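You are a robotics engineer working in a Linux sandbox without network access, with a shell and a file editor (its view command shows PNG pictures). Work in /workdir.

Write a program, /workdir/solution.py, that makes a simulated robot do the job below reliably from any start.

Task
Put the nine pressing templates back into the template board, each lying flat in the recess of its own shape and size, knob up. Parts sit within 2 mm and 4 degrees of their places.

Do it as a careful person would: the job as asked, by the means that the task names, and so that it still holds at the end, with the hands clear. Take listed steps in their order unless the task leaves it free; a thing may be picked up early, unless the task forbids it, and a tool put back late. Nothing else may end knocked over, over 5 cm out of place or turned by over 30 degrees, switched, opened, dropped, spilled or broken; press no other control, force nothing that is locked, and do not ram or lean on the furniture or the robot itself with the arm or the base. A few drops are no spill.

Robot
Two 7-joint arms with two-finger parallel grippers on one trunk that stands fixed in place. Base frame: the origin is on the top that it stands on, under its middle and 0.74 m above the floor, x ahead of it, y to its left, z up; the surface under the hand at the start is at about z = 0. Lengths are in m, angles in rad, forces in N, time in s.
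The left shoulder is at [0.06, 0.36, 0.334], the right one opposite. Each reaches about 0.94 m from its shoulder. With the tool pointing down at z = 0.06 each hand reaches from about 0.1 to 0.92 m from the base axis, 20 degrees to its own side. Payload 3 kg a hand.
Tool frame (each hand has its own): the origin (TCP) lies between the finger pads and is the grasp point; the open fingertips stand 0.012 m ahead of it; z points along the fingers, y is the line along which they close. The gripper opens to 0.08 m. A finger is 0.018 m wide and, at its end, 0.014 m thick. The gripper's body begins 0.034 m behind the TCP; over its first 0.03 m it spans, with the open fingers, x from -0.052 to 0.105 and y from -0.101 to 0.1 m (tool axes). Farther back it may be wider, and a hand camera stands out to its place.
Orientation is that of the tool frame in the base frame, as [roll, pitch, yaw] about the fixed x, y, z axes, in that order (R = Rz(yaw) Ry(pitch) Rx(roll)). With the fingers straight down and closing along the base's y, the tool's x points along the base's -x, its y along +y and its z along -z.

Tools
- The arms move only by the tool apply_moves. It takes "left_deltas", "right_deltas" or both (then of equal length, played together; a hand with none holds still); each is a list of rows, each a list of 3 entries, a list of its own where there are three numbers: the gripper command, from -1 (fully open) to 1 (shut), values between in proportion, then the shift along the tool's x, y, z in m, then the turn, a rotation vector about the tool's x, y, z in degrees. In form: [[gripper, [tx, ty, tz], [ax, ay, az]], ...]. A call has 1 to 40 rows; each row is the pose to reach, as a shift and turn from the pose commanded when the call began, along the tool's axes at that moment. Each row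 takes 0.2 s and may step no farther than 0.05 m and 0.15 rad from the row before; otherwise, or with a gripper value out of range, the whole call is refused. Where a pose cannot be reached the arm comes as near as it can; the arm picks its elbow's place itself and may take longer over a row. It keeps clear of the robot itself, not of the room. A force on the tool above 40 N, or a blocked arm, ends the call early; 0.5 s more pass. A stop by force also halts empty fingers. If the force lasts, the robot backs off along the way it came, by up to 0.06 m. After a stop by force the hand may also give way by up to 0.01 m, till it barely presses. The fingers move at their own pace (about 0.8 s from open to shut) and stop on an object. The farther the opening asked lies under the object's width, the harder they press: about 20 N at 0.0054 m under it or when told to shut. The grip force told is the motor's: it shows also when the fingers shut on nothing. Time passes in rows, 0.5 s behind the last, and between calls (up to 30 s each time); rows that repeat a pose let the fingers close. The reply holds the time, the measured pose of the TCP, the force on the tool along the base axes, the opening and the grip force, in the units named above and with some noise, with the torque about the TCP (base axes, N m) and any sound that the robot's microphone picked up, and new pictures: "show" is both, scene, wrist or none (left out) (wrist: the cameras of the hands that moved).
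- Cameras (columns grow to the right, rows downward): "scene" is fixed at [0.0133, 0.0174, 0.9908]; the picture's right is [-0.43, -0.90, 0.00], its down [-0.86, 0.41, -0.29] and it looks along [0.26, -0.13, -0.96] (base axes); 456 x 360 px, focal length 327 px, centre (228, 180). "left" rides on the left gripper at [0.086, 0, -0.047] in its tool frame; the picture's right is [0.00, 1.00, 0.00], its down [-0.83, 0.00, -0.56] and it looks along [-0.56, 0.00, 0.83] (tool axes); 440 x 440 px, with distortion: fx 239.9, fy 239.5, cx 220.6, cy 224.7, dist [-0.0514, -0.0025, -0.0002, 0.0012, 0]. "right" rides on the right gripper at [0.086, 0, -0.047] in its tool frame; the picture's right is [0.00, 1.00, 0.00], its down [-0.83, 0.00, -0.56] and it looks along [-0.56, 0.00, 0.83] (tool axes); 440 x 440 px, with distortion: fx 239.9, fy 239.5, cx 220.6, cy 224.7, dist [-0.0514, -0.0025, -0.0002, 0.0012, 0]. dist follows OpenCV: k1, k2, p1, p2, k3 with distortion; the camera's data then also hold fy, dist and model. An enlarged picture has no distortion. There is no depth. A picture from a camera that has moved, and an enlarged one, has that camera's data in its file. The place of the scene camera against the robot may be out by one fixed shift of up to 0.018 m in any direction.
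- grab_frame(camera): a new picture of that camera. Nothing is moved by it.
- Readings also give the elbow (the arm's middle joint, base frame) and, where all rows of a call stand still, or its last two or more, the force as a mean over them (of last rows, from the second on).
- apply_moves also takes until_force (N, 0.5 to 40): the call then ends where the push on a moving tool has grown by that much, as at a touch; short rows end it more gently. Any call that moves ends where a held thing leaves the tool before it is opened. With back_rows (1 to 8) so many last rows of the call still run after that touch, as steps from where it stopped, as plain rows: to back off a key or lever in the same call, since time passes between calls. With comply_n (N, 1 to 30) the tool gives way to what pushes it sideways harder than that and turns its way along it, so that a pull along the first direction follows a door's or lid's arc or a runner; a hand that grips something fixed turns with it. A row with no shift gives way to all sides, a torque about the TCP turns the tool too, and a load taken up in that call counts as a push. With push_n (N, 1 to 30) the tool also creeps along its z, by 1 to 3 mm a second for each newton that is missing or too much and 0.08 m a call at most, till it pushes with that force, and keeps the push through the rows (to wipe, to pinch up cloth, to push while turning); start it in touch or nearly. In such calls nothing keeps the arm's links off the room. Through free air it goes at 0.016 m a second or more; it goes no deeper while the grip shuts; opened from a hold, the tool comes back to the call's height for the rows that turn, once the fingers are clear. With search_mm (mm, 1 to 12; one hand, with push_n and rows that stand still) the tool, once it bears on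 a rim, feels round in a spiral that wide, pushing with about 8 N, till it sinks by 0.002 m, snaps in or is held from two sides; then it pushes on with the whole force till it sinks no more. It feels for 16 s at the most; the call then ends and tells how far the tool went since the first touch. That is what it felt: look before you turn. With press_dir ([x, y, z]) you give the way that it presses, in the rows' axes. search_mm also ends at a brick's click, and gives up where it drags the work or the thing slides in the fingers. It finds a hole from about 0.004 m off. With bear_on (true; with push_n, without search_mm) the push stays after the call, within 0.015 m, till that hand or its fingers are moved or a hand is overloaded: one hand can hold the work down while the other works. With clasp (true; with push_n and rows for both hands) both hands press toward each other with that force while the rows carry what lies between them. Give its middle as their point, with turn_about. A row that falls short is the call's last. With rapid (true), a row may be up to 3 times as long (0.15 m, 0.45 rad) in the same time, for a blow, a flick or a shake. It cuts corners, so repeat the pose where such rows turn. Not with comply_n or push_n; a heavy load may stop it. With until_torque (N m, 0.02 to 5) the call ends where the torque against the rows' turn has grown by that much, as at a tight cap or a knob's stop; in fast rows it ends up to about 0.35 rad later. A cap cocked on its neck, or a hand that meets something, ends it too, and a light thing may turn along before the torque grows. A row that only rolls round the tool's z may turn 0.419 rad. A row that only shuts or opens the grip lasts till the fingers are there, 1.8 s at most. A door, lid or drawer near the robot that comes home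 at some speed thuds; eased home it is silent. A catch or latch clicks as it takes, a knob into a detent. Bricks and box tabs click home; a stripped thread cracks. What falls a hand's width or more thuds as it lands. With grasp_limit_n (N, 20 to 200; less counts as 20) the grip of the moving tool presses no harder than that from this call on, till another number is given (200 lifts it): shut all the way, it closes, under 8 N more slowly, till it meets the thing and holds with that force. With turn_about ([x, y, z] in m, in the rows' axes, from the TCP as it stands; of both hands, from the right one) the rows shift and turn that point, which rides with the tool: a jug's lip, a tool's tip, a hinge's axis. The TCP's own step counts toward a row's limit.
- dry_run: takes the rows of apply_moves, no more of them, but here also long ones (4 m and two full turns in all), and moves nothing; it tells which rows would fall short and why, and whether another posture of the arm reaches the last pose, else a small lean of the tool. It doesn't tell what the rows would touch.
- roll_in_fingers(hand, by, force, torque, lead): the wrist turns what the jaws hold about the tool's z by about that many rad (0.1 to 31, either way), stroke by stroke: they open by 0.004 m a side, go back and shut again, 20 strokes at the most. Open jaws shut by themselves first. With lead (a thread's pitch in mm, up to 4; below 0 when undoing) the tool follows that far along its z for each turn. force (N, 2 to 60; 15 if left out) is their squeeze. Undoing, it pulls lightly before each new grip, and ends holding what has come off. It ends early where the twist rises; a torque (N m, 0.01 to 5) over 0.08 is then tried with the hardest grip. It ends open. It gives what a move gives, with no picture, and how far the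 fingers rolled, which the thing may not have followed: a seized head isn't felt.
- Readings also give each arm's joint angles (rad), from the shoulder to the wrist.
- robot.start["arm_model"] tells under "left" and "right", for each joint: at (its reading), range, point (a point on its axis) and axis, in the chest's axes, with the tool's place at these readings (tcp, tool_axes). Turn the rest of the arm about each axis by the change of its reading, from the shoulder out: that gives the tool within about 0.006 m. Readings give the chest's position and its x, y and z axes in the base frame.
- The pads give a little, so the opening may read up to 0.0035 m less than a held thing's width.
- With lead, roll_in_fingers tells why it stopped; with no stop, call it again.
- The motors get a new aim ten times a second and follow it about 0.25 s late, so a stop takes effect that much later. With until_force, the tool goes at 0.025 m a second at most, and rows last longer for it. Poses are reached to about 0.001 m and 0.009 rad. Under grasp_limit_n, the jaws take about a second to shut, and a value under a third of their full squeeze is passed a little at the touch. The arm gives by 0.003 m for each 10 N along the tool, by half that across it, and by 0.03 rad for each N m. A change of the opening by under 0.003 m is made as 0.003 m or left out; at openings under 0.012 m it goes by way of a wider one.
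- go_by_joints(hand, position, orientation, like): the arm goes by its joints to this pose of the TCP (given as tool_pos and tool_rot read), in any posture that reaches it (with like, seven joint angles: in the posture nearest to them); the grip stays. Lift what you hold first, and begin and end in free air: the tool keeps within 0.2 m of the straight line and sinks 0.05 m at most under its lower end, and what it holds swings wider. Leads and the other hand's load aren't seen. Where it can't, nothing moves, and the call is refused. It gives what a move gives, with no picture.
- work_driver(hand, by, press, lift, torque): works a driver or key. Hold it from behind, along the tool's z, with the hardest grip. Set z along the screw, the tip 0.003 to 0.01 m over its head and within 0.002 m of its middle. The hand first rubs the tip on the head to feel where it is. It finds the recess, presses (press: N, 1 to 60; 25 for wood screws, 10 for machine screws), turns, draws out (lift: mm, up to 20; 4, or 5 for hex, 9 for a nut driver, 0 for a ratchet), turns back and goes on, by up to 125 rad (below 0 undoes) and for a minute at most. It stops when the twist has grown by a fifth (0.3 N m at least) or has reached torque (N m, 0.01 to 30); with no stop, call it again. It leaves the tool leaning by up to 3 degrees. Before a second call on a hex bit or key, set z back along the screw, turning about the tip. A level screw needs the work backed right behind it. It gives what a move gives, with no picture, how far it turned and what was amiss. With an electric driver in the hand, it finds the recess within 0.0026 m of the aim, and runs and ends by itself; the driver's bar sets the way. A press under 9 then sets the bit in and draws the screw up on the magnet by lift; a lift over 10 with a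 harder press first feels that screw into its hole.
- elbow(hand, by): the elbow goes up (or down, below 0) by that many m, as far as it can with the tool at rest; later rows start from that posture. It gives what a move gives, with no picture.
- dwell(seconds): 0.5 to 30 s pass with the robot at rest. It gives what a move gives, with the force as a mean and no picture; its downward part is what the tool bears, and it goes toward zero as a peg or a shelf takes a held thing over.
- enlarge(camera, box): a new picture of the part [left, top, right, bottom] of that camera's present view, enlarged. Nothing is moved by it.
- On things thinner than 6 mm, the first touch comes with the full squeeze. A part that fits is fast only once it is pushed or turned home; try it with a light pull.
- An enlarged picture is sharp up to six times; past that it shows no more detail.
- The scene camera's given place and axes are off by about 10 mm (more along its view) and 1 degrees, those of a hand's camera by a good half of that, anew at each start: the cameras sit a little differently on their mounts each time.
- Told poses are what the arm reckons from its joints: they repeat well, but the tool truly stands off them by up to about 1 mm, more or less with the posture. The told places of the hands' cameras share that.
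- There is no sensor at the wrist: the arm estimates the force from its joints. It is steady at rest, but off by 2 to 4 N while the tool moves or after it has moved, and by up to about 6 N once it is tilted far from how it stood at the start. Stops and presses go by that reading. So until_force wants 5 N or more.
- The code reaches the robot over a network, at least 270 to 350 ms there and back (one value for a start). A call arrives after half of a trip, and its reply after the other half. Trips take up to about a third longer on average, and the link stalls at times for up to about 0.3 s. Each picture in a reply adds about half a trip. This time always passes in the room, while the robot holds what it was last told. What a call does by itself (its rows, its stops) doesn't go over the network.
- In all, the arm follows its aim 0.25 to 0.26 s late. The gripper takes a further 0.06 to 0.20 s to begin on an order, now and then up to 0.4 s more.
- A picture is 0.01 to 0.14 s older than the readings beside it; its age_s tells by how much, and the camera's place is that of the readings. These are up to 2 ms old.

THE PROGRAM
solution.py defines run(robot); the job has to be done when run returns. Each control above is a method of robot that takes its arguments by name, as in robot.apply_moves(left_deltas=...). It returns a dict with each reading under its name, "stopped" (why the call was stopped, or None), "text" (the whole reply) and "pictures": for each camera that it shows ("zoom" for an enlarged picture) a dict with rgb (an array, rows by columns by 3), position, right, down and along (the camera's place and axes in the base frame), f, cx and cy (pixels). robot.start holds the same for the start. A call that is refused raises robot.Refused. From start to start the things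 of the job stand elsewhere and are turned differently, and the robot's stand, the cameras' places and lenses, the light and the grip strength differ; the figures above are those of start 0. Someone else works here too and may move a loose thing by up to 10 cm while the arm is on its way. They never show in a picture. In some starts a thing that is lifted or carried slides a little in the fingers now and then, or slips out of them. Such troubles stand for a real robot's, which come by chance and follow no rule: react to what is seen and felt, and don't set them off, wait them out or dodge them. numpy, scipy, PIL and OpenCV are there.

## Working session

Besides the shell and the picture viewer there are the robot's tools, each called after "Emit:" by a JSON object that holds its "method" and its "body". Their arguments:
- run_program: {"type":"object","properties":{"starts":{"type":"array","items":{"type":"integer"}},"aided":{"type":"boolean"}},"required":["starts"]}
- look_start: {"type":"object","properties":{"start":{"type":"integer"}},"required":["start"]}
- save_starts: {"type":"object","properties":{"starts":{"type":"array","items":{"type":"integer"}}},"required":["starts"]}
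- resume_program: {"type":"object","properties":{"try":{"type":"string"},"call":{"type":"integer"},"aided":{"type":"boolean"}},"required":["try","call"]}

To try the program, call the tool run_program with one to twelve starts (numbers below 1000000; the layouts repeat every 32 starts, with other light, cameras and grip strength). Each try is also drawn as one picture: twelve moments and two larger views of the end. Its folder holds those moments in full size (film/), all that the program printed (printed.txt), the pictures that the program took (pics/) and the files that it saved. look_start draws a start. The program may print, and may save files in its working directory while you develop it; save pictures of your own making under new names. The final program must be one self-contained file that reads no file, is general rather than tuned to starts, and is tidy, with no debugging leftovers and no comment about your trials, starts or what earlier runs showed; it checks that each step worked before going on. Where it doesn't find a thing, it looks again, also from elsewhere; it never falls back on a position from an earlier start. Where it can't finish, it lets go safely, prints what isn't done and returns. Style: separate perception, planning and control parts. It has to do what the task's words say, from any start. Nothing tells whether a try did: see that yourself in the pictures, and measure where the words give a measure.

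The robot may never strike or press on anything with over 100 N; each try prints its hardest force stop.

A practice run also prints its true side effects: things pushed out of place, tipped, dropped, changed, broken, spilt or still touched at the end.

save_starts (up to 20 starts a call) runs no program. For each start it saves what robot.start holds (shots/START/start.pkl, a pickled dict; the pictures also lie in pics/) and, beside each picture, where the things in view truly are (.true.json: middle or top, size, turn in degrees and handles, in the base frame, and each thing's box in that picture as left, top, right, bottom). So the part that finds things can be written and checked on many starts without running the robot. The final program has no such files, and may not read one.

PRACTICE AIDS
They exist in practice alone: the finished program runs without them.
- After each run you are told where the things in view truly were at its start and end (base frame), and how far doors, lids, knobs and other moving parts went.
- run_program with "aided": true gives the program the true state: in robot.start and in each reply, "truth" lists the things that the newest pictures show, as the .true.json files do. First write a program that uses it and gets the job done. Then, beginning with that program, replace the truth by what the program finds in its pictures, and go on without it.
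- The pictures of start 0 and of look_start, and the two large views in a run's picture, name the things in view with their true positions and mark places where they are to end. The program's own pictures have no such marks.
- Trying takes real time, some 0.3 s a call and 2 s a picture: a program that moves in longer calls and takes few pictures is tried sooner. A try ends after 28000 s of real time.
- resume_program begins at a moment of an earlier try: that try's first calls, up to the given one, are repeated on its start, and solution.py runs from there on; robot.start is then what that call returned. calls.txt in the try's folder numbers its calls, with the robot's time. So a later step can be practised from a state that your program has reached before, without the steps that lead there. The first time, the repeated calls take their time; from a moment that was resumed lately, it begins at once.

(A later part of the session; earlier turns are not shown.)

```bash
cd /workdir && cat parts/40_planning.py
```

```text
# ---------------------------------------------------------------------------
# Planning: the arms' kinematics and bulk
# ---------------------------------------------------------------------------

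SHOULDERS = {"right": np.array([0.06, -0.36, 0.334]), "left": np.array([0.06, 0.36, 0.334])}
JOINT_SIGNS = {"right": np.ones(7), "left": np.array([-1.0, 1, -1, 1, -1, 1, -1])}
JOINT_LOW = np.array([-2.862, -1.727, -2.862, 0.5, -2.862, -0.575, -3.647])
JOINT_HIGH = np.array([2.862, 1.727, 2.862, 3.036, 2.862, 3.124, 2.076])
JOINT_MARGIN = 0.04
UPPER_ARM = np.array([0.0825, 0.0, 0.316])
FOREARM = np.array([-0.0825, 0.0, 0.384])
WRIST_TO_TCP = np.array([-0.088, 0.0, 0.207])

# Spheres (x, y, z, radius) about the shoulder, the elbow, the wrist and the TCP.
UPPER_ARM_SPHERES = np.array([(0, 0, 0.11, 0.062), (0, 0, 0.19, 0.062), (0.04, 0, 0.27, 0.062)])
ELBOW_SPHERES = np.array([(0, 0.05, 0, 0.06), (0, -0.05, 0, 0.06), (-0.07, 0, 0.08, 0.062),
                          (-0.0825, 0, 0.16, 0.06)])
WRIST_SPHERES = np.array([(0, side * y, z, r) for side in (-1, 1) for y, z, r in
                          ((0.045, -0.15, 0.05), (0.06, -0.08, 0.045), (0.05, 0, 0.055))])
HAND_SPHERES = np.array(
    [(0, 0, -0.25, 0.045), (0, 0, -0.19, 0.047), (0, 0, -0.13, 0.047), (0, 0, -0.066, 0.032),
     (0.055, 0, -0.082, 0.018), (0.086, 0, -0.058, 0.022)]
    + [(x, side * y, z, r) for side in (-1, 1) for x, y, z, r in
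       ((0.045, 0.045, -0.13, 0.028), (0, 0.035, -0.066, 0.032), (0, 0.07, -0.066, 0.032),
        (0, 0.085, -0.052, 0.019), (-0.04, 0.01, -0.051, 0.013), (-0.04, 0.01, -0.068, 0.013),
        (0.099, 0.012, -0.04, 0.0085), (0, 0.034, -0.02, 0.016), (0, 0.026, 0.002, 0.010))])
NO_SPHERES = np.zeros((0, 4))
WRIST_START = len(UPPER_ARM_SPHERES) + len(ELBOW_SPHERES)
HAND_START = WRIST_START + len(WRIST_SPHERES)

# The robot keeps its arms this far from each other and from their feet.
BODY_MARGIN = 0.03
# Upright cylinders (x, y, radius, top, margin): the foot of the camera's post and those of the arms.
COLUMNS = np.array([(0, 0, 0.048, 0.1, 0)]
                   + [(x, y, r, top, BODY_MARGIN) for y in (-0.36, 0.36) for x, r, top in
                      ((0.06, 0.062, 0.38), (0.057, 0.077, 0.09), (0.0, 0.1, 0.07))])
# The post's bracket (middle, half size), and the pole that leans back from it.
BRACKET = np.array([(-0.02, 0.0, 0.102), (0.091, 0.023, 0.005)])
POLE_LEAN, POLE_RADIUS = 0.29, 0.018


def arm_frames(hand, joints):
    """The rotations after each joint, and the places of shoulder, elbow, wrist and TCP."""
    angles = np.asarray(joints) * JOINT_SIGNS[hand]
    turns = [rot_z(angles[..., 0])]
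    for k in range(1, 7):
        turns.append(turns[-1] @ (rot_y if k % 2 else rot_z)(angles[..., k]))
    elbow = SHOULDERS[hand] + turns[2] @ UPPER_ARM
    wrist = elbow + turns[3] @ FOREARM
    tcp = wrist + turns[5] @ WRIST_TO_TCP
    return turns, (np.broadcast_to(SHOULDERS[hand], tcp.shape), elbow, wrist, tcp)


def tool_pose(hand, joints):
    turns, places = arm_frames(hand, joints)
    return make_pose(turns[6], places[3])


def arm_spheres(hand, joints, load=NO_SPHERES):
    """Centres and radii of the spheres of an arm and of what its hand carries."""
    turns, places = arm_frames(hand, joints)
    links = (UPPER_ARM_SPHERES, ELBOW_SPHERES, WRIST_SPHERES, np.r_[HAND_SPHERES, load])
    centres = [place[..., None, :] + spheres[:, :3] @ np.swapaxes(turns[k], -1, -2)
               for k, place, spheres in zip((2, 3, 4, 6), places, links)]
    return np.concatenate(centres, -2), np.concatenate(links)[:, 3]


def shoulder_spheres(hand, joints):
    """Centres of the two ends of the shoulder's housing, whose radius is that of the upper arm."""
    turns, places = arm_frames(hand, joints)
    return places[0][..., None, :] + np.array([[-0.065], [0.065]]) * turns[0][..., None, :, 1]


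def within_limits(joints):
    return ((joints > JOINT_LOW + JOINT_MARGIN) & (joints < JOINT_HIGH - JOINT_MARGIN)).all(-1)


def postures(hand, pose):
    """Joint angles that put the tool at a pose, for a sweep of the last joint."""
    q7 = np.arange(JOINT_LOW[6], JOINT_HIGH[6], 0.025) * JOINT_SIGNS[hand][6]
    flange = pose[:3, :3] @ rot_z(-q7)
    reach = pose[:3, 3] - flange @ WRIST_TO_TCP - SHOULDERS[hand]
    upper, fore = np.linalg.norm(UPPER_ARM), np.linalg.norm(FOREARM)
    with np.errstate(invalid="ignore", divide="ignore"):
        q4 = (np.arccos(((reach ** 2).sum(1) - upper ** 2 - fore ** 2) / (2 * upper * fore))
              + np.arctan2(UPPER_ARM[0], UPPER_ARM[2]) - np.arctan2(FOREARM[0], FOREARM[2]))
        in_forearm = rot_y(-q4) @ UPPER_ARM + FOREARM
        in_flange = np.einsum("nji,nj->ni", flange, reach)
        twist = np.arcsin(-in_flange[:, 1] / in_forearm[:, 0])
    found = []
    for q5 in (twist, np.pi - twist):
        q6 = (np.arctan2(in_forearm[:, 0] * np.cos(q5), in_forearm[:, 2])
              - np.arctan2(in_flange[:, 0], in_flange[:, 2]))
        arm = flange @ rot_y(-q6) @ rot_z(-q5) @ rot_y(-q4)
        for sign in (1, -1):
            found.append(np.c_[np.arctan2(sign * arm[:, 1, 2], sign * arm[:, 0, 2]),
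                               sign * np.arccos(np.clip(arm[:, 2, 2], -1, 1)),
                               np.arctan2(sign * arm[:, 2, 1], -sign * arm[:, 2, 0]),
                               q4, q5, q6, q7])
    middle = (JOINT_LOW + JOINT_HIGH) / 2
    joints = wrapped(np.concatenate(found) * JOINT_SIGNS[hand] - middle) + middle
    return joints[within_limits(joints)]


def dexterity(hand, joints):
    """The least singular value of the arm's Jacobian: zero where the tool loses a way to move."""
    turns, (shoulder, elbow, wrist, tcp) = arm_frames(hand, joints)
    axes = np.stack([turn[..., 1 if k % 2 else 2] for k, turn in enumerate(turns)], -2)
    levers = tcp[..., None, :] - np.stack([shoulder] * 3 + [elbow, wrist, wrist, tcp], -2)
    jacobian = np.concatenate([np.cross(axes, levers), 0.3 * axes], -1)
    return np.linalg.svd(jacobian, compute_uv=False)[..., -1]


def cramping(joints):
    """From 0 to 1, how far the forearm is twisted while the elbow is folded up."""
    return ramp(np.abs(joints[..., 4]), 0.5, 0.9) * ramp(joints[..., 3], 2.72, 2.86)


def is_flipped(joints):
    """Whether the forearm is twisted so far that the wrist bends the other way."""
    return np.abs(joints[..., 4]) > np.pi / 2


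def awkwardness(joints):
    """A cost for postures that are twisted, cramped or close to a joint's limit."""
    margins = np.minimum(joints - JOINT_LOW, JOINT_HIGH - joints)
    return (((1 - ramp(margins, 0.0, 0.3)) ** 2).sum(-1) * 1.2 + 4.0 * cramping(joints)
            + joints ** 2 @ (0.1, 0.02, 0.25, 0.0, 0.25, 0.0, 0.0))


def stand_gaps(points):
    """Distances from points to the nearest fixed part of the robot."""
    x, y, z = np.moveaxis(points, -1, 0)
    across = np.hypot(x[..., None] - COLUMNS[:, 0], y[..., None] - COLUMNS[:, 1]) - COLUMNS[:, 2]
    above = z[..., None] - COLUMNS[:, 3]
    columns = np.where(above > 0, np.hypot(np.maximum(across, 0), above), across) - COLUMNS[:, 4]
    bracket = np.linalg.norm(np.maximum(np.abs(points - BRACKET[0]) - BRACKET[1], 0), axis=-1)
    pole = np.hypot(x + POLE_LEAN * np.maximum(z - BRACKET[0, 2], 0), y) - POLE_RADIUS
    return np.minimum.reduce([columns.min(-1), bracket, pole])


def load_spheres(template, grip):
    """Spheres in the tool frame that hold a template with the pose `grip` in that frame."""
    rim = np.r_[template.outline, (template.outline + np.roll(template.outline, 1, 0)) / 2]
    return at_height(moved(grip, at_height(rim * 0.9, 0.004)), 0.008)


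# ---------------------------------------------------------------------------
# Planning: clearances and routes
# ---------------------------------------------------------------------------

# Gaps to: things measured by stereo; the table, the board and the knobs; the robot itself.
LEAST_GAPS = np.array([0.005, 0.002, 0.003])
TRAVEL_GAPS = np.array([0.03, 0.045, 0.025])
EASY_GAPS = np.array([0.05, 0.008, 0.035])
FAIR_DEXTERITY = 0.025


def other_hand(hand):
    return HANDS[1 - HANDS.index(hand)]


class Room:
    """What an arm has to keep clear of."""

    def __init__(self):
        self.joints = {}          # hand -> its arm's joint angles
        self.resting = {}         # hand -> its arm's joint angles while the other arm moves
        self.board = None
        self.knobs = np.zeros((0, 3))
        self.balked = []          # (hand, joint angles) that the robot couldn't work from
        self.limit = np.inf       # the x beyond which there may be a wall
        self.wariness = 0.0       # a further gap to things, for an arm that has met one
        self.measured, self.suspected, self.field = None, None, None
        self.set_heights(np.zeros(ROOM_GRID.shape), ~near_shoulders(ROOM_GRID) * UNSEEN_HEIGHT)

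    def set_heights(self, measured, suspected):
        self.measured, self.suspected = measured, suspected
        solid = np.maximum(measured, suspected)[..., None] > np.arange(0.0, 0.55, ROOM_GRID.cell)
        self.field = (ndimage.distance_transform_edt(~solid) - 0.5) * ROOM_GRID.cell

    def clear_round(self, point):
        """Strike off what was mismeasured or only suspected where a template turns out to lie."""
        distances = np.linalg.norm(ROOM_GRID.points() - point[:2], axis=-1)
        mistaken = (distances < 0.035) & (self.measured > 0) & (self.measured < point[2] + 0.05)
        unfounded = (distances < 0.14) & self.suspected[distances < 0.05].any()
        if mistaken.any() or unfounded.any():
            self.set_heights(self.measured * ~mistaken, self.suspected * ~unfounded)

    def may_hold(self, point):
        """Whether a template can be at a point, which rules out those printed on things."""
        height = ndimage.map_coordinates(self.measured, ROOM_GRID.index([point]).T, order=1)[0]
        return (height < point[2] + 0.06 and point[0] < self.limit and stand_gaps(point) > -0.04
                and not (over_board(self.board, point) and point[2] < BOARD_HEIGHT / 2))

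    def distance_to_things(self, points):
        index = np.concatenate([ROOM_GRID.index(points), points[..., 2:] / ROOM_GRID.cell], -1)
        mapped = ndimage.map_coordinates(self.field, np.moveaxis(index, -1, 0), order=1,
                                         mode="nearest")
        return np.minimum(mapped, self.limit - points[..., 0])

    def distance_to_work(self, points):
        distances = points[..., 2]
        if self.board is not None:
            beyond = moved(inverse(self.board), points)
            beyond[..., :2] = np.abs(beyond[..., :2]) - BOARD_OUTLINE.max(0)
            distances = np.minimum(distances, np.linalg.norm(np.maximum(beyond, 0), axis=-1))
        if len(self.knobs):
            to_knobs = cdist(points.reshape(-1, 3), self.knobs).min(1) - 1.3 * KNOB_RADIUS
            distances = np.minimum(distances, to_knobs.reshape(distances.shape))
        return distances

    def distance_to_other_arm(self, hand, points):
        other = other_hand(hand)
        centres, radii = arm_spheres(other, self.resting[other])
        centres = np.r_[centres, shoulder_spheres(other, self.resting[other])]
        radii = np.r_[radii, radii[0], radii[0]]
        return (cdist(points.reshape(-1, 3), centres) - radii).min(1).reshape(points.shape[:-1])

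    def hand_gaps(self, pose):
        """The three gaps of a hand alone."""
        centres = moved(pose, HAND_SPHERES[:, :3])
        distances = (self.distance_to_things(centres), self.distance_to_work(centres),
                     stand_gaps(centres))
        return (distances - HAND_SPHERES[:, 3]).min(1)

    def gaps(self, hand, joints, load=NO_SPHERES):
        """The three gaps for each of many postures."""
        centres, radii = arm_spheres(hand, joints, load)
        robot = self.distance_to_other_arm(hand, centres) - BODY_MARGIN - 0.003
        own = np.concatenate([shoulder_spheres(hand, joints), centres[:, :2]], 1)
        outer = centres[:, WRIST_START:]
        to_own = np.linalg.norm(outer[:, :, None] - own[:, None], axis=-1).min(2) - radii[0]
        to_own[:, :HAND_START - WRIST_START] += 0.04   # the joints' limits keep the forearm off
        robot[:, WRIST_START:] = np.minimum.reduce([robot[:, WRIST_START:], to_own,
                                                    stand_gaps(outer)])
        robot[:, 2:WRIST_START] = np.minimum(robot[:, 2:WRIST_START],
                                             stand_gaps(centres[:, 2:WRIST_START]))
        distances = (self.distance_to_things(centres), self.distance_to_work(centres), robot)
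        return (distances - radii).min(2).T

    def costs(self, hand, joints, load=NO_SPHERES):
        """How bad it is to stand in each of many postures; infinite where there is no room."""
        gaps = self.gaps(hand, joints, load)
        costs = awkwardness(joints) + (1 - ramp(gaps, 0.0, EASY_GAPS)) ** 2 @ (4.0, 1.0, 3.0)
        costs += 2.0 * (1 - ramp(dexterity(hand, joints), 0.0, FAIR_DEXTERITY))
        for balked_hand, balked in self.balked:
            if balked_hand == hand:
                costs += 4.0 * np.exp(-((joints - balked) ** 2).sum(1) / 0.25)
        return np.where((gaps > LEAST_GAPS).all(1), costs, np.inf)


@dataclass
class Stance:
    """A posture from which a hand does something, and what it costs."""
    cost: float
    joints: np.ndarray = None


def cheapest(joints, costs):
    if not len(costs) or np.isinf(costs.min()):
        return Stance(np.inf)
    return Stance(costs.min(), joints[costs.argmin()])


def likely_postures(room, hand, pose):
    """A thinned set of the less awkward postures for a pose."""
    if (room.hand_gaps(pose) < LEAST_GAPS).any():
        return np.zeros((0, 7))
    joints = postures(hand, pose)
    joints = joints[np.argsort(awkwardness(joints))]
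    chosen = []
    for kind in (joints[~is_flipped(joints)], joints[is_flipped(joints)]):
        ranks = np.unique((np.linspace(0, 1, 26) ** 2 * (len(kind) - 1)).astype(int))
        chosen.append(kind[ranks] if len(kind) else kind)
    return np.concatenate(chosen)


def stance_at(room, hand, pose):
    """The best posture for a pose, with some regard to the way there."""
    joints = likely_postures(room, hand, pose)
    if not len(joints):
        return Stance(np.inf)
    way = np.abs(joints - room.joints[hand]).max(1)
    return cheapest(joints, room.costs(hand, joints) + 0.2 * way)


def drawn_back(pose, height):
    """A tool's pose after it has backed off along its fingers until it is so much higher."""
    return pose @ make_pose(None, (0.0, 0.0, height / min(pose[2, 2], -0.5)))


def stances_above(room, hand, pose):
    """With the wrist not flipped and flipped: the best posture HOVER above a pose from which the
    tool can go straight to it."""
    low = likely_postures(room, hand, pose)
    high = postures(hand, drawn_back(pose, HOVER)) if len(low) else low
    if not len(high):
        return [Stance(np.inf)] * 2
    apart = cdist(low, high, "chebyshev")
< truncated lines 303-318 >
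...at lead to a goal with a clear, straight way in joint space between each two.
    `refused` holds the (from, to) that the robot wouldn't do; the more of them there are, the
    farther the route keeps from singular postures, if it can."""
    for caution in range(min(len(refused), 3), -1, -1):
        route = search_route(room, hand, goal, load, refused, FAIR_DEXTERITY * caution / 3)
        if route:
            return route
    return None


def search_route(room, hand, goal, load, refused, least_dexterity):
    ends = np.array([room.joints[hand], goal])
    end_places = arm_frames(hand, ends)[1][3]
    wanted = np.r_[TRAVEL_GAPS + (room.wariness, 0.0, 0.0), least_dexterity]

    def margins(joints):
        return np.c_[room.gaps(hand, joints, load), dexterity(hand, joints)]

    at_ends = margins(ends)
    at_ends -= 0.15 * np.abs(at_ends) + 0.001

    def clear(joints):
        turns, places = arm_frames(hand, joints)
        away = cdist(places[3], end_places) + 0.05 * cdist(joints, ends, "chebyshev")
        needed = (at_ends + 0.12 * np.maximum(away[:, :, None] - 0.05, 0)).min(1)
        return ((margins(joints) >= np.minimum(needed, wanted)).all(1) & (turns[6][:, 2, 2] < -0.3)
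                & (cramping(joints) <= max(cramping(ends).max(), 0.3)))

    def is_open(start, end):
        halts = [start] + stops(start, end)
        if any(np.abs(np.subtract(move, other)).max() < 0.25
               for move in zip(halts, halts[1:]) for other in refused):
            return False
        return clear(np.linspace(start, end, 3 + int(np.abs(end - start).max() / 0.03))).all()

    nodes = ends
    random = np.random.default_rng([len(room.balked), len(refused)])
    for spread in (0.0, 0.1, 0.3, 0.6, 1.0):
        if spread:
            extra = route_samples(hand, ends, spread, random)
            nodes = np.r_[nodes, extra[clear(extra)]]
        path = lazy_shortest_path(cdist(nodes, nodes) + 0.5, lambda a, b: is_open(nodes[a], nodes[b]))
        if path:
            return [stop for a, b in zip(path, path[1:]) for stop in stops(nodes[a], nodes[b])]
    return None


def route_samples(hand, ends, spread, random):
    """Postures near the straight way between two: raised, untwisted, and scattered."""
    samples = []
    for joints in ends:
        reach = tool_pose(hand, joints)[:2, 3] - SHOULDERS[hand][:2]
        facing = JOINT_SIGNS[hand][0] * math.atan2(reach[1], reach[0])
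        for twist in (0.0, joints[4]):
            bend = 0.75 * math.cos(twist) ** 3 if math.cos(twist) > 0 else 0.45 * math.cos(twist)
            samples.append(np.array([facing, 0.2 - spread, 0.0, 2.3, twist, bend, joints[6]]))
            samples.append(np.array([facing, 0.35, 0.0, 2.5 - spread, twist, 0.45, joints[6]]))
    for joints in np.linspace(*ends, 7):
        for height in np.array([0.4, 1.0]) * spread ** 0.5 * 0.35:
            higher = postures(hand, raised(tool_pose(hand, joints), height))
            samples += list(higher[np.argsort(np.linalg.norm(higher - joints, axis=1))[:1]])
    seeds = np.r_[ends, np.reshape(samples, (-1, 7))]
    scattered = seeds[random.integers(len(seeds), size=40)] + random.normal(0, spread, (40, 7))
    samples = np.r_[seeds[2:], scattered]
    return samples[within_limits(samples)]


def lazy_shortest_path(lengths, is_open, checks=250):
    """The shortest path from node 0 to node 1, testing only the edges that it would use."""
    tested = set()
    while len(tested) < checks:
        distances, before = dijkstra(lengths, indices=0, return_predecessors=True)
        if np.isinf(distances[1]):
            break
        path = [1]
        while path[0] != 0:
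            path.insert(0, before[path[0]])
        for a, b in zip(path, path[1:]):
            if (a, b) not in tested:
                tested.add((a, b))
                if not is_open(a, b):
                    lengths[a, b] = lengths[b, a] = np.inf
                    break
        else:
            return path
    return None


def stops(start, end):
    """A straight way in joint space, cut into pieces over which the tool swings little."""
    pieces = math.ceil((np.abs(end - start) / (1.1, 0.9, 1.1, 1.1, 1.6, 1.4, 2.8)).max() + 1e-9)
    return list(np.linspace(start, end, pieces + 1)[1:])


# ---------------------------------------------------------------------------
# Planning: viewpoints, grasps and transfers
# ---------------------------------------------------------------------------

HOVER = 0.065
GRASP_HEIGHT = 0.0215
FINGERS_DOWN = np.diag([-1.0, 1.0, -1.0])
GRASP_YAWS = np.arange(36) * 2 * np.pi / 36
# Ways to take a knob: (lean about the closing line, offsets along the tool's x and z, cost).
GRASP_STYLES = ((0.0, 0.0, 0.0, 0.0), (0.25, 0.0, 0.0, 0.8), (-0.2, 0.0, 0.0, 1.2))
# Ways that do for getting a template out of a corner, but not for putting it into its recess.
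CORNER_STYLES = ((0.5, -0.002, 0.0, 2.0), (0.85, 0.0, -0.003, 2.0), (-0.36, 0.004, -0.002, 2.5),
                 (1.0, 0.002, -0.005, 3.0), (-0.48, 0.005, -0.005, 4.0))
HAND_COSTS = {"right": 0.0, "left": 1.0}
REGRASP_COST = 2.0
FLIP_COST = 3.0   # flipping the wrist swings a load high and wide


def camera_pose(position, target, roll):
    """A camera at a position that looks at a target, rolled about its line of sight."""
    along = np.subtract(target, position) / np.linalg.norm(np.subtract(target, position))
    down = rot_z(roll)[:, 0]
    right = np.cross(down, along) / np.linalg.norm(np.cross(down, along))
    return make_pose(np.c_[right, np.cross(along, right), along], position)


def viewing_stance(room, hand, target, offset, rolls=GRASP_YAWS[::2]):
    """The best posture in which a hand's camera looks at a target from about a given offset."""
    outward = np.r_[target[:2] - SHOULDERS[hand][:2], 0.0]
    outward /= np.linalg.norm(outward)
    best = Stance(np.inf)
    for shift, rise in ((0, 0), (-0.07, 0), (0.07, 0), (0, 0.08), (-0.15, 0.04), (0.14, 0.08),
                        (-0.26, 0.08), (-0.4, 0.12)):
        detour = 12 * math.hypot(shift, rise)
        if detour < best.cost:
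            position = target + offset + shift * outward + (0.0, 0.0, rise)
            for roll in rolls:
                pose = camera_pose(position, target, roll) @ inverse(HAND_CAMERA)
                stance = stance_at(room, hand, pose)
                if stance.cost + detour < best.cost:
                    best = Stance(stance.cost + detour, stance.joints)
    return best


def parking_stance(room, hand):
    """A posture high up and turned outward, out of the other arm's way."""
    turn = rot_z(math.copysign(0.55, SHOULDERS[hand][1]))
    return stance_at(room, hand, make_pose(turn @ FINGERS_DOWN,
                                           SHOULDERS[hand] + turn @ (0.38, 0.0, 0.11)))


def grasp_pose(yaw, style):
    """The tool's pose in a template's frame."""
    lean, across, along, _ = style
    return (make_pose(rot_z(yaw) @ FINGERS_DOWN @ rot_y(lean), (0.0, 0.0, GRASP_HEIGHT))
            @ make_pose(None, (across, 0.0, along)))


def grasp_costs(room, hand, pose, style):
    """Entry [wrist flipped, grasp yaw]: the cost of taking or leaving a template at a pose."""
    costs = [[stance.cost for stance in stances_above(room, hand, pose @ grasp_pose(yaw, style))]
             for yaw in GRASP_YAWS]
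    return np.transpose(costs) + (style[-1] + HAND_COSTS[hand]) / 2


def on_arrival(costs):
    """Grasp costs for a hand that comes with its wrist one way and may have to flip it."""
    return np.minimum(costs, costs[::-1] + FLIP_COST)


@dataclass
class Transfer:
    """How to take a template, and where to leave it: at `spot` on the table, else in its seat."""
    cost: float
    hand: str = None
    grasp: np.ndarray = None
    flipped: bool = False
    spot: np.ndarray = None


def plan_transfer(room, pose, seat, spots):
    """The best way to bring a template to its seat, or to a spot from which that is easier."""
    best, picks = Transfer(np.inf), []
    for style, hand in itertools.product(GRASP_STYLES + CORNER_STYLES, HANDS):
        if style[-1] + HAND_COSTS[hand] >= best.cost:
            continue
        pick = grasp_costs(room, hand, pose, style)
        if np.isfinite(pick).any():
            picks.append((hand, style, pick))
        if np.isfinite(pick).any() and style in GRASP_STYLES:
            total = pick + on_arrival(grasp_costs(room, hand, seat, style))
            flipped, yaw = np.unravel_index(total.argmin(), total.shape)
            if total.min() < best.cost:
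                best = Transfer(total.min(), hand, grasp_pose(GRASP_YAWS[yaw], style), flipped)
    picks.sort(key=lambda option: option[2].min())
    if picks and picks[0][2].min() + REGRASP_COST + 1.0 < best.cost:
        best = min(best, plan_regrasp(room, picks[:2], seat, spots), key=lambda way: way.cost)
    return best


def plan_regrasp(room, picks, seat, spots):
    """The best first step of a transfer in two, by way of one of the spots."""
    def by_turn(first, second):
        """Entry [turn, wrist, yaw]: one grasp at two places, the second turned by whole steps."""
        second = on_arrival(second)
        return np.array([first + np.roll(second, -turn, 1) for turn in range(len(GRASP_YAWS))])

    upright = GRASP_STYLES[0]
    places = {hand: grasp_costs(room, hand, seat, upright) for hand in HANDS}
    finisher = min(HANDS, key=lambda hand: places[hand].min())
    best = Transfer(np.inf)
    for spot in spots:
        again = grasp_costs(room, finisher, spot, upright)
        rest = by_turn(places[finisher], again).min((1, 2), keepdims=True)
        for hand, style, pick in picks:
            if rest.min() + pick.min() + REGRASP_COST < best.cost:
                same = hand == finisher and style == upright
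                leave = again if same else grasp_costs(room, hand, spot, style)
                total = by_turn(pick, leave) + rest + REGRASP_COST
                turn, flipped, yaw = np.unravel_index(total.argmin(), total.shape)
                if total.min() < best.cost:
                    best = Transfer(total.min(), hand, grasp_pose(GRASP_YAWS[yaw], style), flipped,
                                    spot @ make_pose(rot_z(GRASP_YAWS[turn])))
    return best


# ---------------------------------------------------------------------------
# Planning: righting a template that has toppled or leans on something
# ---------------------------------------------------------------------------

LEVEL = 0.05           # the tilt up to which a template counts as lying flat
TOPPLED = 1.0          # the tilt from which a template counts as toppled
RIGHTING_TILT = 0.87   # let go at this tilt or less, a template falls onto its underside
STEEP_STYLES = ((-0.85, 0.0, -0.003, 3.0), (-1.0, -0.002, -0.005, 4.0))
# Points of a finger's pad, along the tool's x and z.
PAD_POINTS = Grid.around((0.0, 0.0015), (0.009, 0.0105), 0.003).points().reshape(-1, 2)


def closed_grip(grip):
    """A template's pose in the tool frame once the fingers have closed: they centre a knob,
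    and they centre and square a plate that they pinch."""
    normal, middle = grip[:3, 2], KNOB_TOP - 0.005
    if abs(normal[1]) > 0.7:
        grip = make_pose(turn_toward(normal, (0.0, np.sign(normal[1]), 0.0))) @ grip
        middle = PLATE_THICKNESS / 2
    return make_pose(None, (0.0, -moved(grip, (0.0, 0.0, middle))[1], 0.0)) @ grip


def pinch_place(template, axes):
    """The point of a plate at which the fingers get a good hold and stay clear of the knob.
    The rows of `axes` are the tool's x and z in the plate's plane."""
    places = Grid.around((0.0, 0.0), 0.04, 0.002).points().reshape(-1, 2)
    points, normals = border_samples(template.outline, 0.01)
    on_plate = ((places[:, None] + PAD_POINTS) @ axes @ normals.T < (points * normals).sum(1))
    to_knob = np.hypot(np.maximum(np.abs(places[:, 0]) - 0.009, 0.0),
                       np.maximum(-places[:, 1] - FINGERTIP, 0.0))
    scores = (np.minimum(on_plate.all(-1).mean(1), 0.5) - 3 * np.abs(places[:, 0])
              - 5 * places[:, 1] - (to_knob < KNOB_RADIUS + 0.003))
    return np.r_[places[scores.argmax()] @ axes, PLATE_THICKNESS / 2]


def pinch_grasps(template, pose):
    """Costs and poses, in a toppled template's frame, of a tool that pinches the plate's faces."""
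    facing, overhang = rot_z(math.atan2(pose[1, 2], pose[0, 2])), tilt_of(pose) - np.pi / 2
    for side, (lean, _, _, cost) in itertools.product((-1, 1), GRASP_STYLES + CORNER_STYLES[:3]):
        def rotation(roll, turn=rot_z(side * np.pi / 2) @ FINGERS_DOWN @ rot_y(lean)):
            return pose[:3, :3].T @ facing @ rot_y(roll) @ turn

        place = pinch_place(template, rotation(overhang)[:2, ::2].T)
        for slack in np.arange(0.0, 0.7, 0.15):
            roll = overhang - math.copysign(slack, overhang)
            yield cost + 6 * slack, make_pose(rotation(roll), place)


def release_pose(template, grip):
    """A pose over the origin in which to let a held template go: as level and as low as the
    hand's bulk allows."""
    upright = make_pose(FINGERS_DOWN) @ grip
    options = []
    for tilt in np.linspace(0.0, min(tilt_of(upright), RIGHTING_TILT), 5):
        pose = make_pose(turn_toward(upright[:3, 2], (0.0, 0.0, 1.0), tilt) @ upright[:3, :3])
        hand = moved(pose @ inverse(grip), HAND_SPHERES[:, :3])[:, 2] - HAND_SPHERES[:, 3]
        lowest = moved(pose, template.plate_corners())[:, 2].min()
        fall = max(lowest + 0.005 - hand.min(), 0.0)
        options.append((tilt + 25 * fall, raised(pose, fall - lowest)))
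    return min(options, key=lambda option: option[0])[1]


def plan_release(room, hand, template, grip, spots):
    """The best pose over one of the spots in which to let a held template go, if there is one."""
    pose, flipped = release_pose(template, grip), is_flipped(room.joints[hand])
    poses = [spot @ make_pose(rot_z(yaw)) @ pose for spot in spots for yaw in GRASP_YAWS[::3]]
    costs = [stance_above(room, hand, pose @ inverse(grip), flipped).cost for pose in poses]
    return poses[np.argmin(costs)] if np.isfinite(costs).any() else None


def plan_righting(room, template, pose, spots):
    """The best way to take a template anyhow and leave it on a spot, the right way up."""
    grasps = pinch_grasps(template, pose) if tilt_of(pose) > TOPPLED else (
        (style[-1], grasp_pose(yaw, style))
        for style in CORNER_STYLES + STEEP_STYLES for yaw in GRASP_YAWS[::2])
    picks = [Transfer(cost + stance.cost + HAND_COSTS[hand], hand, grasp, flipped)
             for (cost, grasp), hand in itertools.product(grasps, HANDS)
             for flipped, stance in enumerate(stances_above(room, hand, pose @ grasp))
             if stance.joints is not None]
    for pick in sorted(picks, key=lambda pick: pick.cost)[:6]:
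        pick.spot = plan_release(room, pick.hand, template, closed_grip(inverse(pick.grasp)), spots)
        if pick.spot is not None:
            return pick
    return Transfer(np.inf)
```

```bash
cd /workdir && cat parts/50_control.py
```

```text
# ---------------------------------------------------------------------------
# Control
# ---------------------------------------------------------------------------

FULL_OPENING = 0.08
KNOB_OPENING = 0.038
TOUCH_FORCE = 8.0


class Setback(Exception):
    """A step didn't work out."""


class Balk(Setback):
    """The robot can't make a move from the posture chosen."""


class Bump(Setback):
    """An arm has met something on its way."""


class Impasse(Setback):
    """Trying again at once wouldn't help."""


class Arms:
    """The robot's moves and its latest readings."""

    def __init__(self, robot):
        self.robot, self.readings = robot, robot.start
        self.grips = dict.fromkeys(HANDS, -1.0)

    def call(self, name, **arguments):
        """Returns why the call was stopped, if it was."""
        try:
            self.readings = getattr(self.robot, name)(**arguments)
        except self.robot.Refused as refusal:
            raise Balk(f"{name} was refused: {refusal}") from None
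        return self.readings["stopped"]

    def tool(self, hand):
        rotation = Rotation.from_euler("xyz", self.readings[hand + "_tool_rot"]).as_matrix()
        return make_pose(rotation, self.readings[hand + "_tool_pos"])

    def joints(self, hand):
        return np.array(self.readings[hand + "_joint angles"], float)

    def opening(self, hand):
        return float(self.readings[hand + "_gripper_width"])

    def holds(self, hand):
        """Whether the fingers have stopped on a knob or a plate."""
        return PLATE_THICKNESS / 4 < self.opening(hand) < 2 * KNOB_RADIUS + 0.003

    def row(self, hand, step):
        return [self.grips[hand], step[:3].tolist(), np.degrees(step[3:]).tolist()]

    def rows(self, hand, targets, pace):
        rows, start = [], np.zeros(6)
        for target in targets:
            end = to_step(inverse(self.tool(hand)) @ target)
            shift, turn = np.linalg.norm((end - start).reshape(2, 3), axis=1)
            count = int(np.clip(np.ceil(max(shift / pace, turn / 0.1)), 1, 38 // len(targets)))
            rows += [self.row(hand, step) for step in np.linspace(start, end, count + 1)[1:]]
            start = end
        return rows

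    def can_reach(self, hand, targets):
        rows = [self.row(hand, to_step(inverse(self.tool(hand)) @ target)) for target in targets]
        try:
            return "every row is in reach" in self.robot.dry_run(**{hand + "_deltas": rows})["text"]
        except self.robot.Refused:
            return False

    def move(self, hand, *targets, pace=0.015, **options):
        """Straight moves, by `pace` metres a row. Returns why they were stopped, if they were."""
        rows = self.rows(hand, targets, pace)
        return self.call("apply_moves", **{hand + "_deltas": rows + rows[-1:]}, show="none",
                         **options)

    def move_exactly(self, hand, target):
        """A straight move through free air, with corrections of what is left over."""
        for _ in range(4):
            stopped = self.move(hand, target)
            if stopped:
                raise Setback(f"the move was stopped: {stopped}")
            if is_near(self.tool(hand), target, 0.0004, 0.006):
                return
        if not is_near(self.tool(hand), target, 0.0015, 0.02):
            raise Balk("the hand didn't get to its place")

    def swing(self, hand, joints):
        """A move in joint space."""
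        pose = tool_pose(hand, joints)
        stopped = self.call("go_by_joints", hand=hand, position=pose[:3, 3].tolist(),
                            orientation=Rotation.from_matrix(pose[:3, :3]).as_euler("xyz").tolist(),
                            like=joints.tolist())
        if stopped:
            raise (Bump if "force" in stopped else Setback)(f"the move was stopped: {stopped}")

    def set_opening(self, hand, opening):
        grip = 1 - 2 * opening / FULL_OPENING
        if grip != self.grips[hand]:
            self.grips[hand] = grip
            self.call("apply_moves", **{hand + "_deltas": [self.row(hand, np.zeros(6))]},
                      show="none")

    def rest(self):
        self.call("dwell", seconds=0.6)


class Cameras:
    """The robot's pictures, as views with what is known of each camera applied."""

    def __init__(self, arms):
        self.arms = arms
        self.mounts = {}
        self.whole_pictures = {camera: [] for camera in HANDS}
        self.greys = {camera: np.zeros(3) for camera in HANDS}

    def scene(self):
        view = View(self.arms.robot.grab_frame(camera="scene")["pictures"]["scene"])
        view.grey = find_grey([view.rgb])
        return view

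    def shoot(self, hand, centre=None, radius=None):
        """A hand camera's whole picture, or the part that shows a ball about a point."""
        self.arms.rest()
        box = self.box(hand, centre, radius)
        picture = self.arms.robot.enlarge(camera=hand, box=box)["pictures"]["zoom"]
        view = View(picture, self.arms.tool(hand), self.arms.opening(hand))
        if centre is None and hand not in self.mounts:
            self.whole_pictures[hand].append(view.rgb)
            self.greys[hand] = find_grey(self.whole_pictures[hand])
        return self.adjusted(hand, view)

    def box(self, hand, centre, radius):
        lens = self.arms.robot.start["pictures"][hand]
        size = np.array(lens["rgb"].shape[1::-1])
        if centre is None:
            return [0, 0, *size.tolist()]
        camera = self.arms.tool(hand) @ HAND_CAMERA @ self.mounts.get(hand, np.eye(4))
        local = moved(inverse(camera), centre)
        scale = lens["f"] / max(local[2], 0.02)
        half = int(np.clip(radius * scale, size.min() / 12 + 1, size.min() / 2))
        middle = np.clip(local[:2] * scale + (lens["cx"], lens["cy"]), half, size - half).astype(int)
        return np.r_[middle - half, middle + half].tolist()

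    def adjusted(self, hand, view):
        view.pose = view.told_pose @ self.mounts.get(hand, np.eye(4))
        view.grey = self.greys[hand]
        solids = [moved(view.tool, points) for points in gripper_solids(view.opening)]
        view.hidden = view.silhouette(solids, 0.0012 if hand in self.mounts else 0.007)
        return view
```

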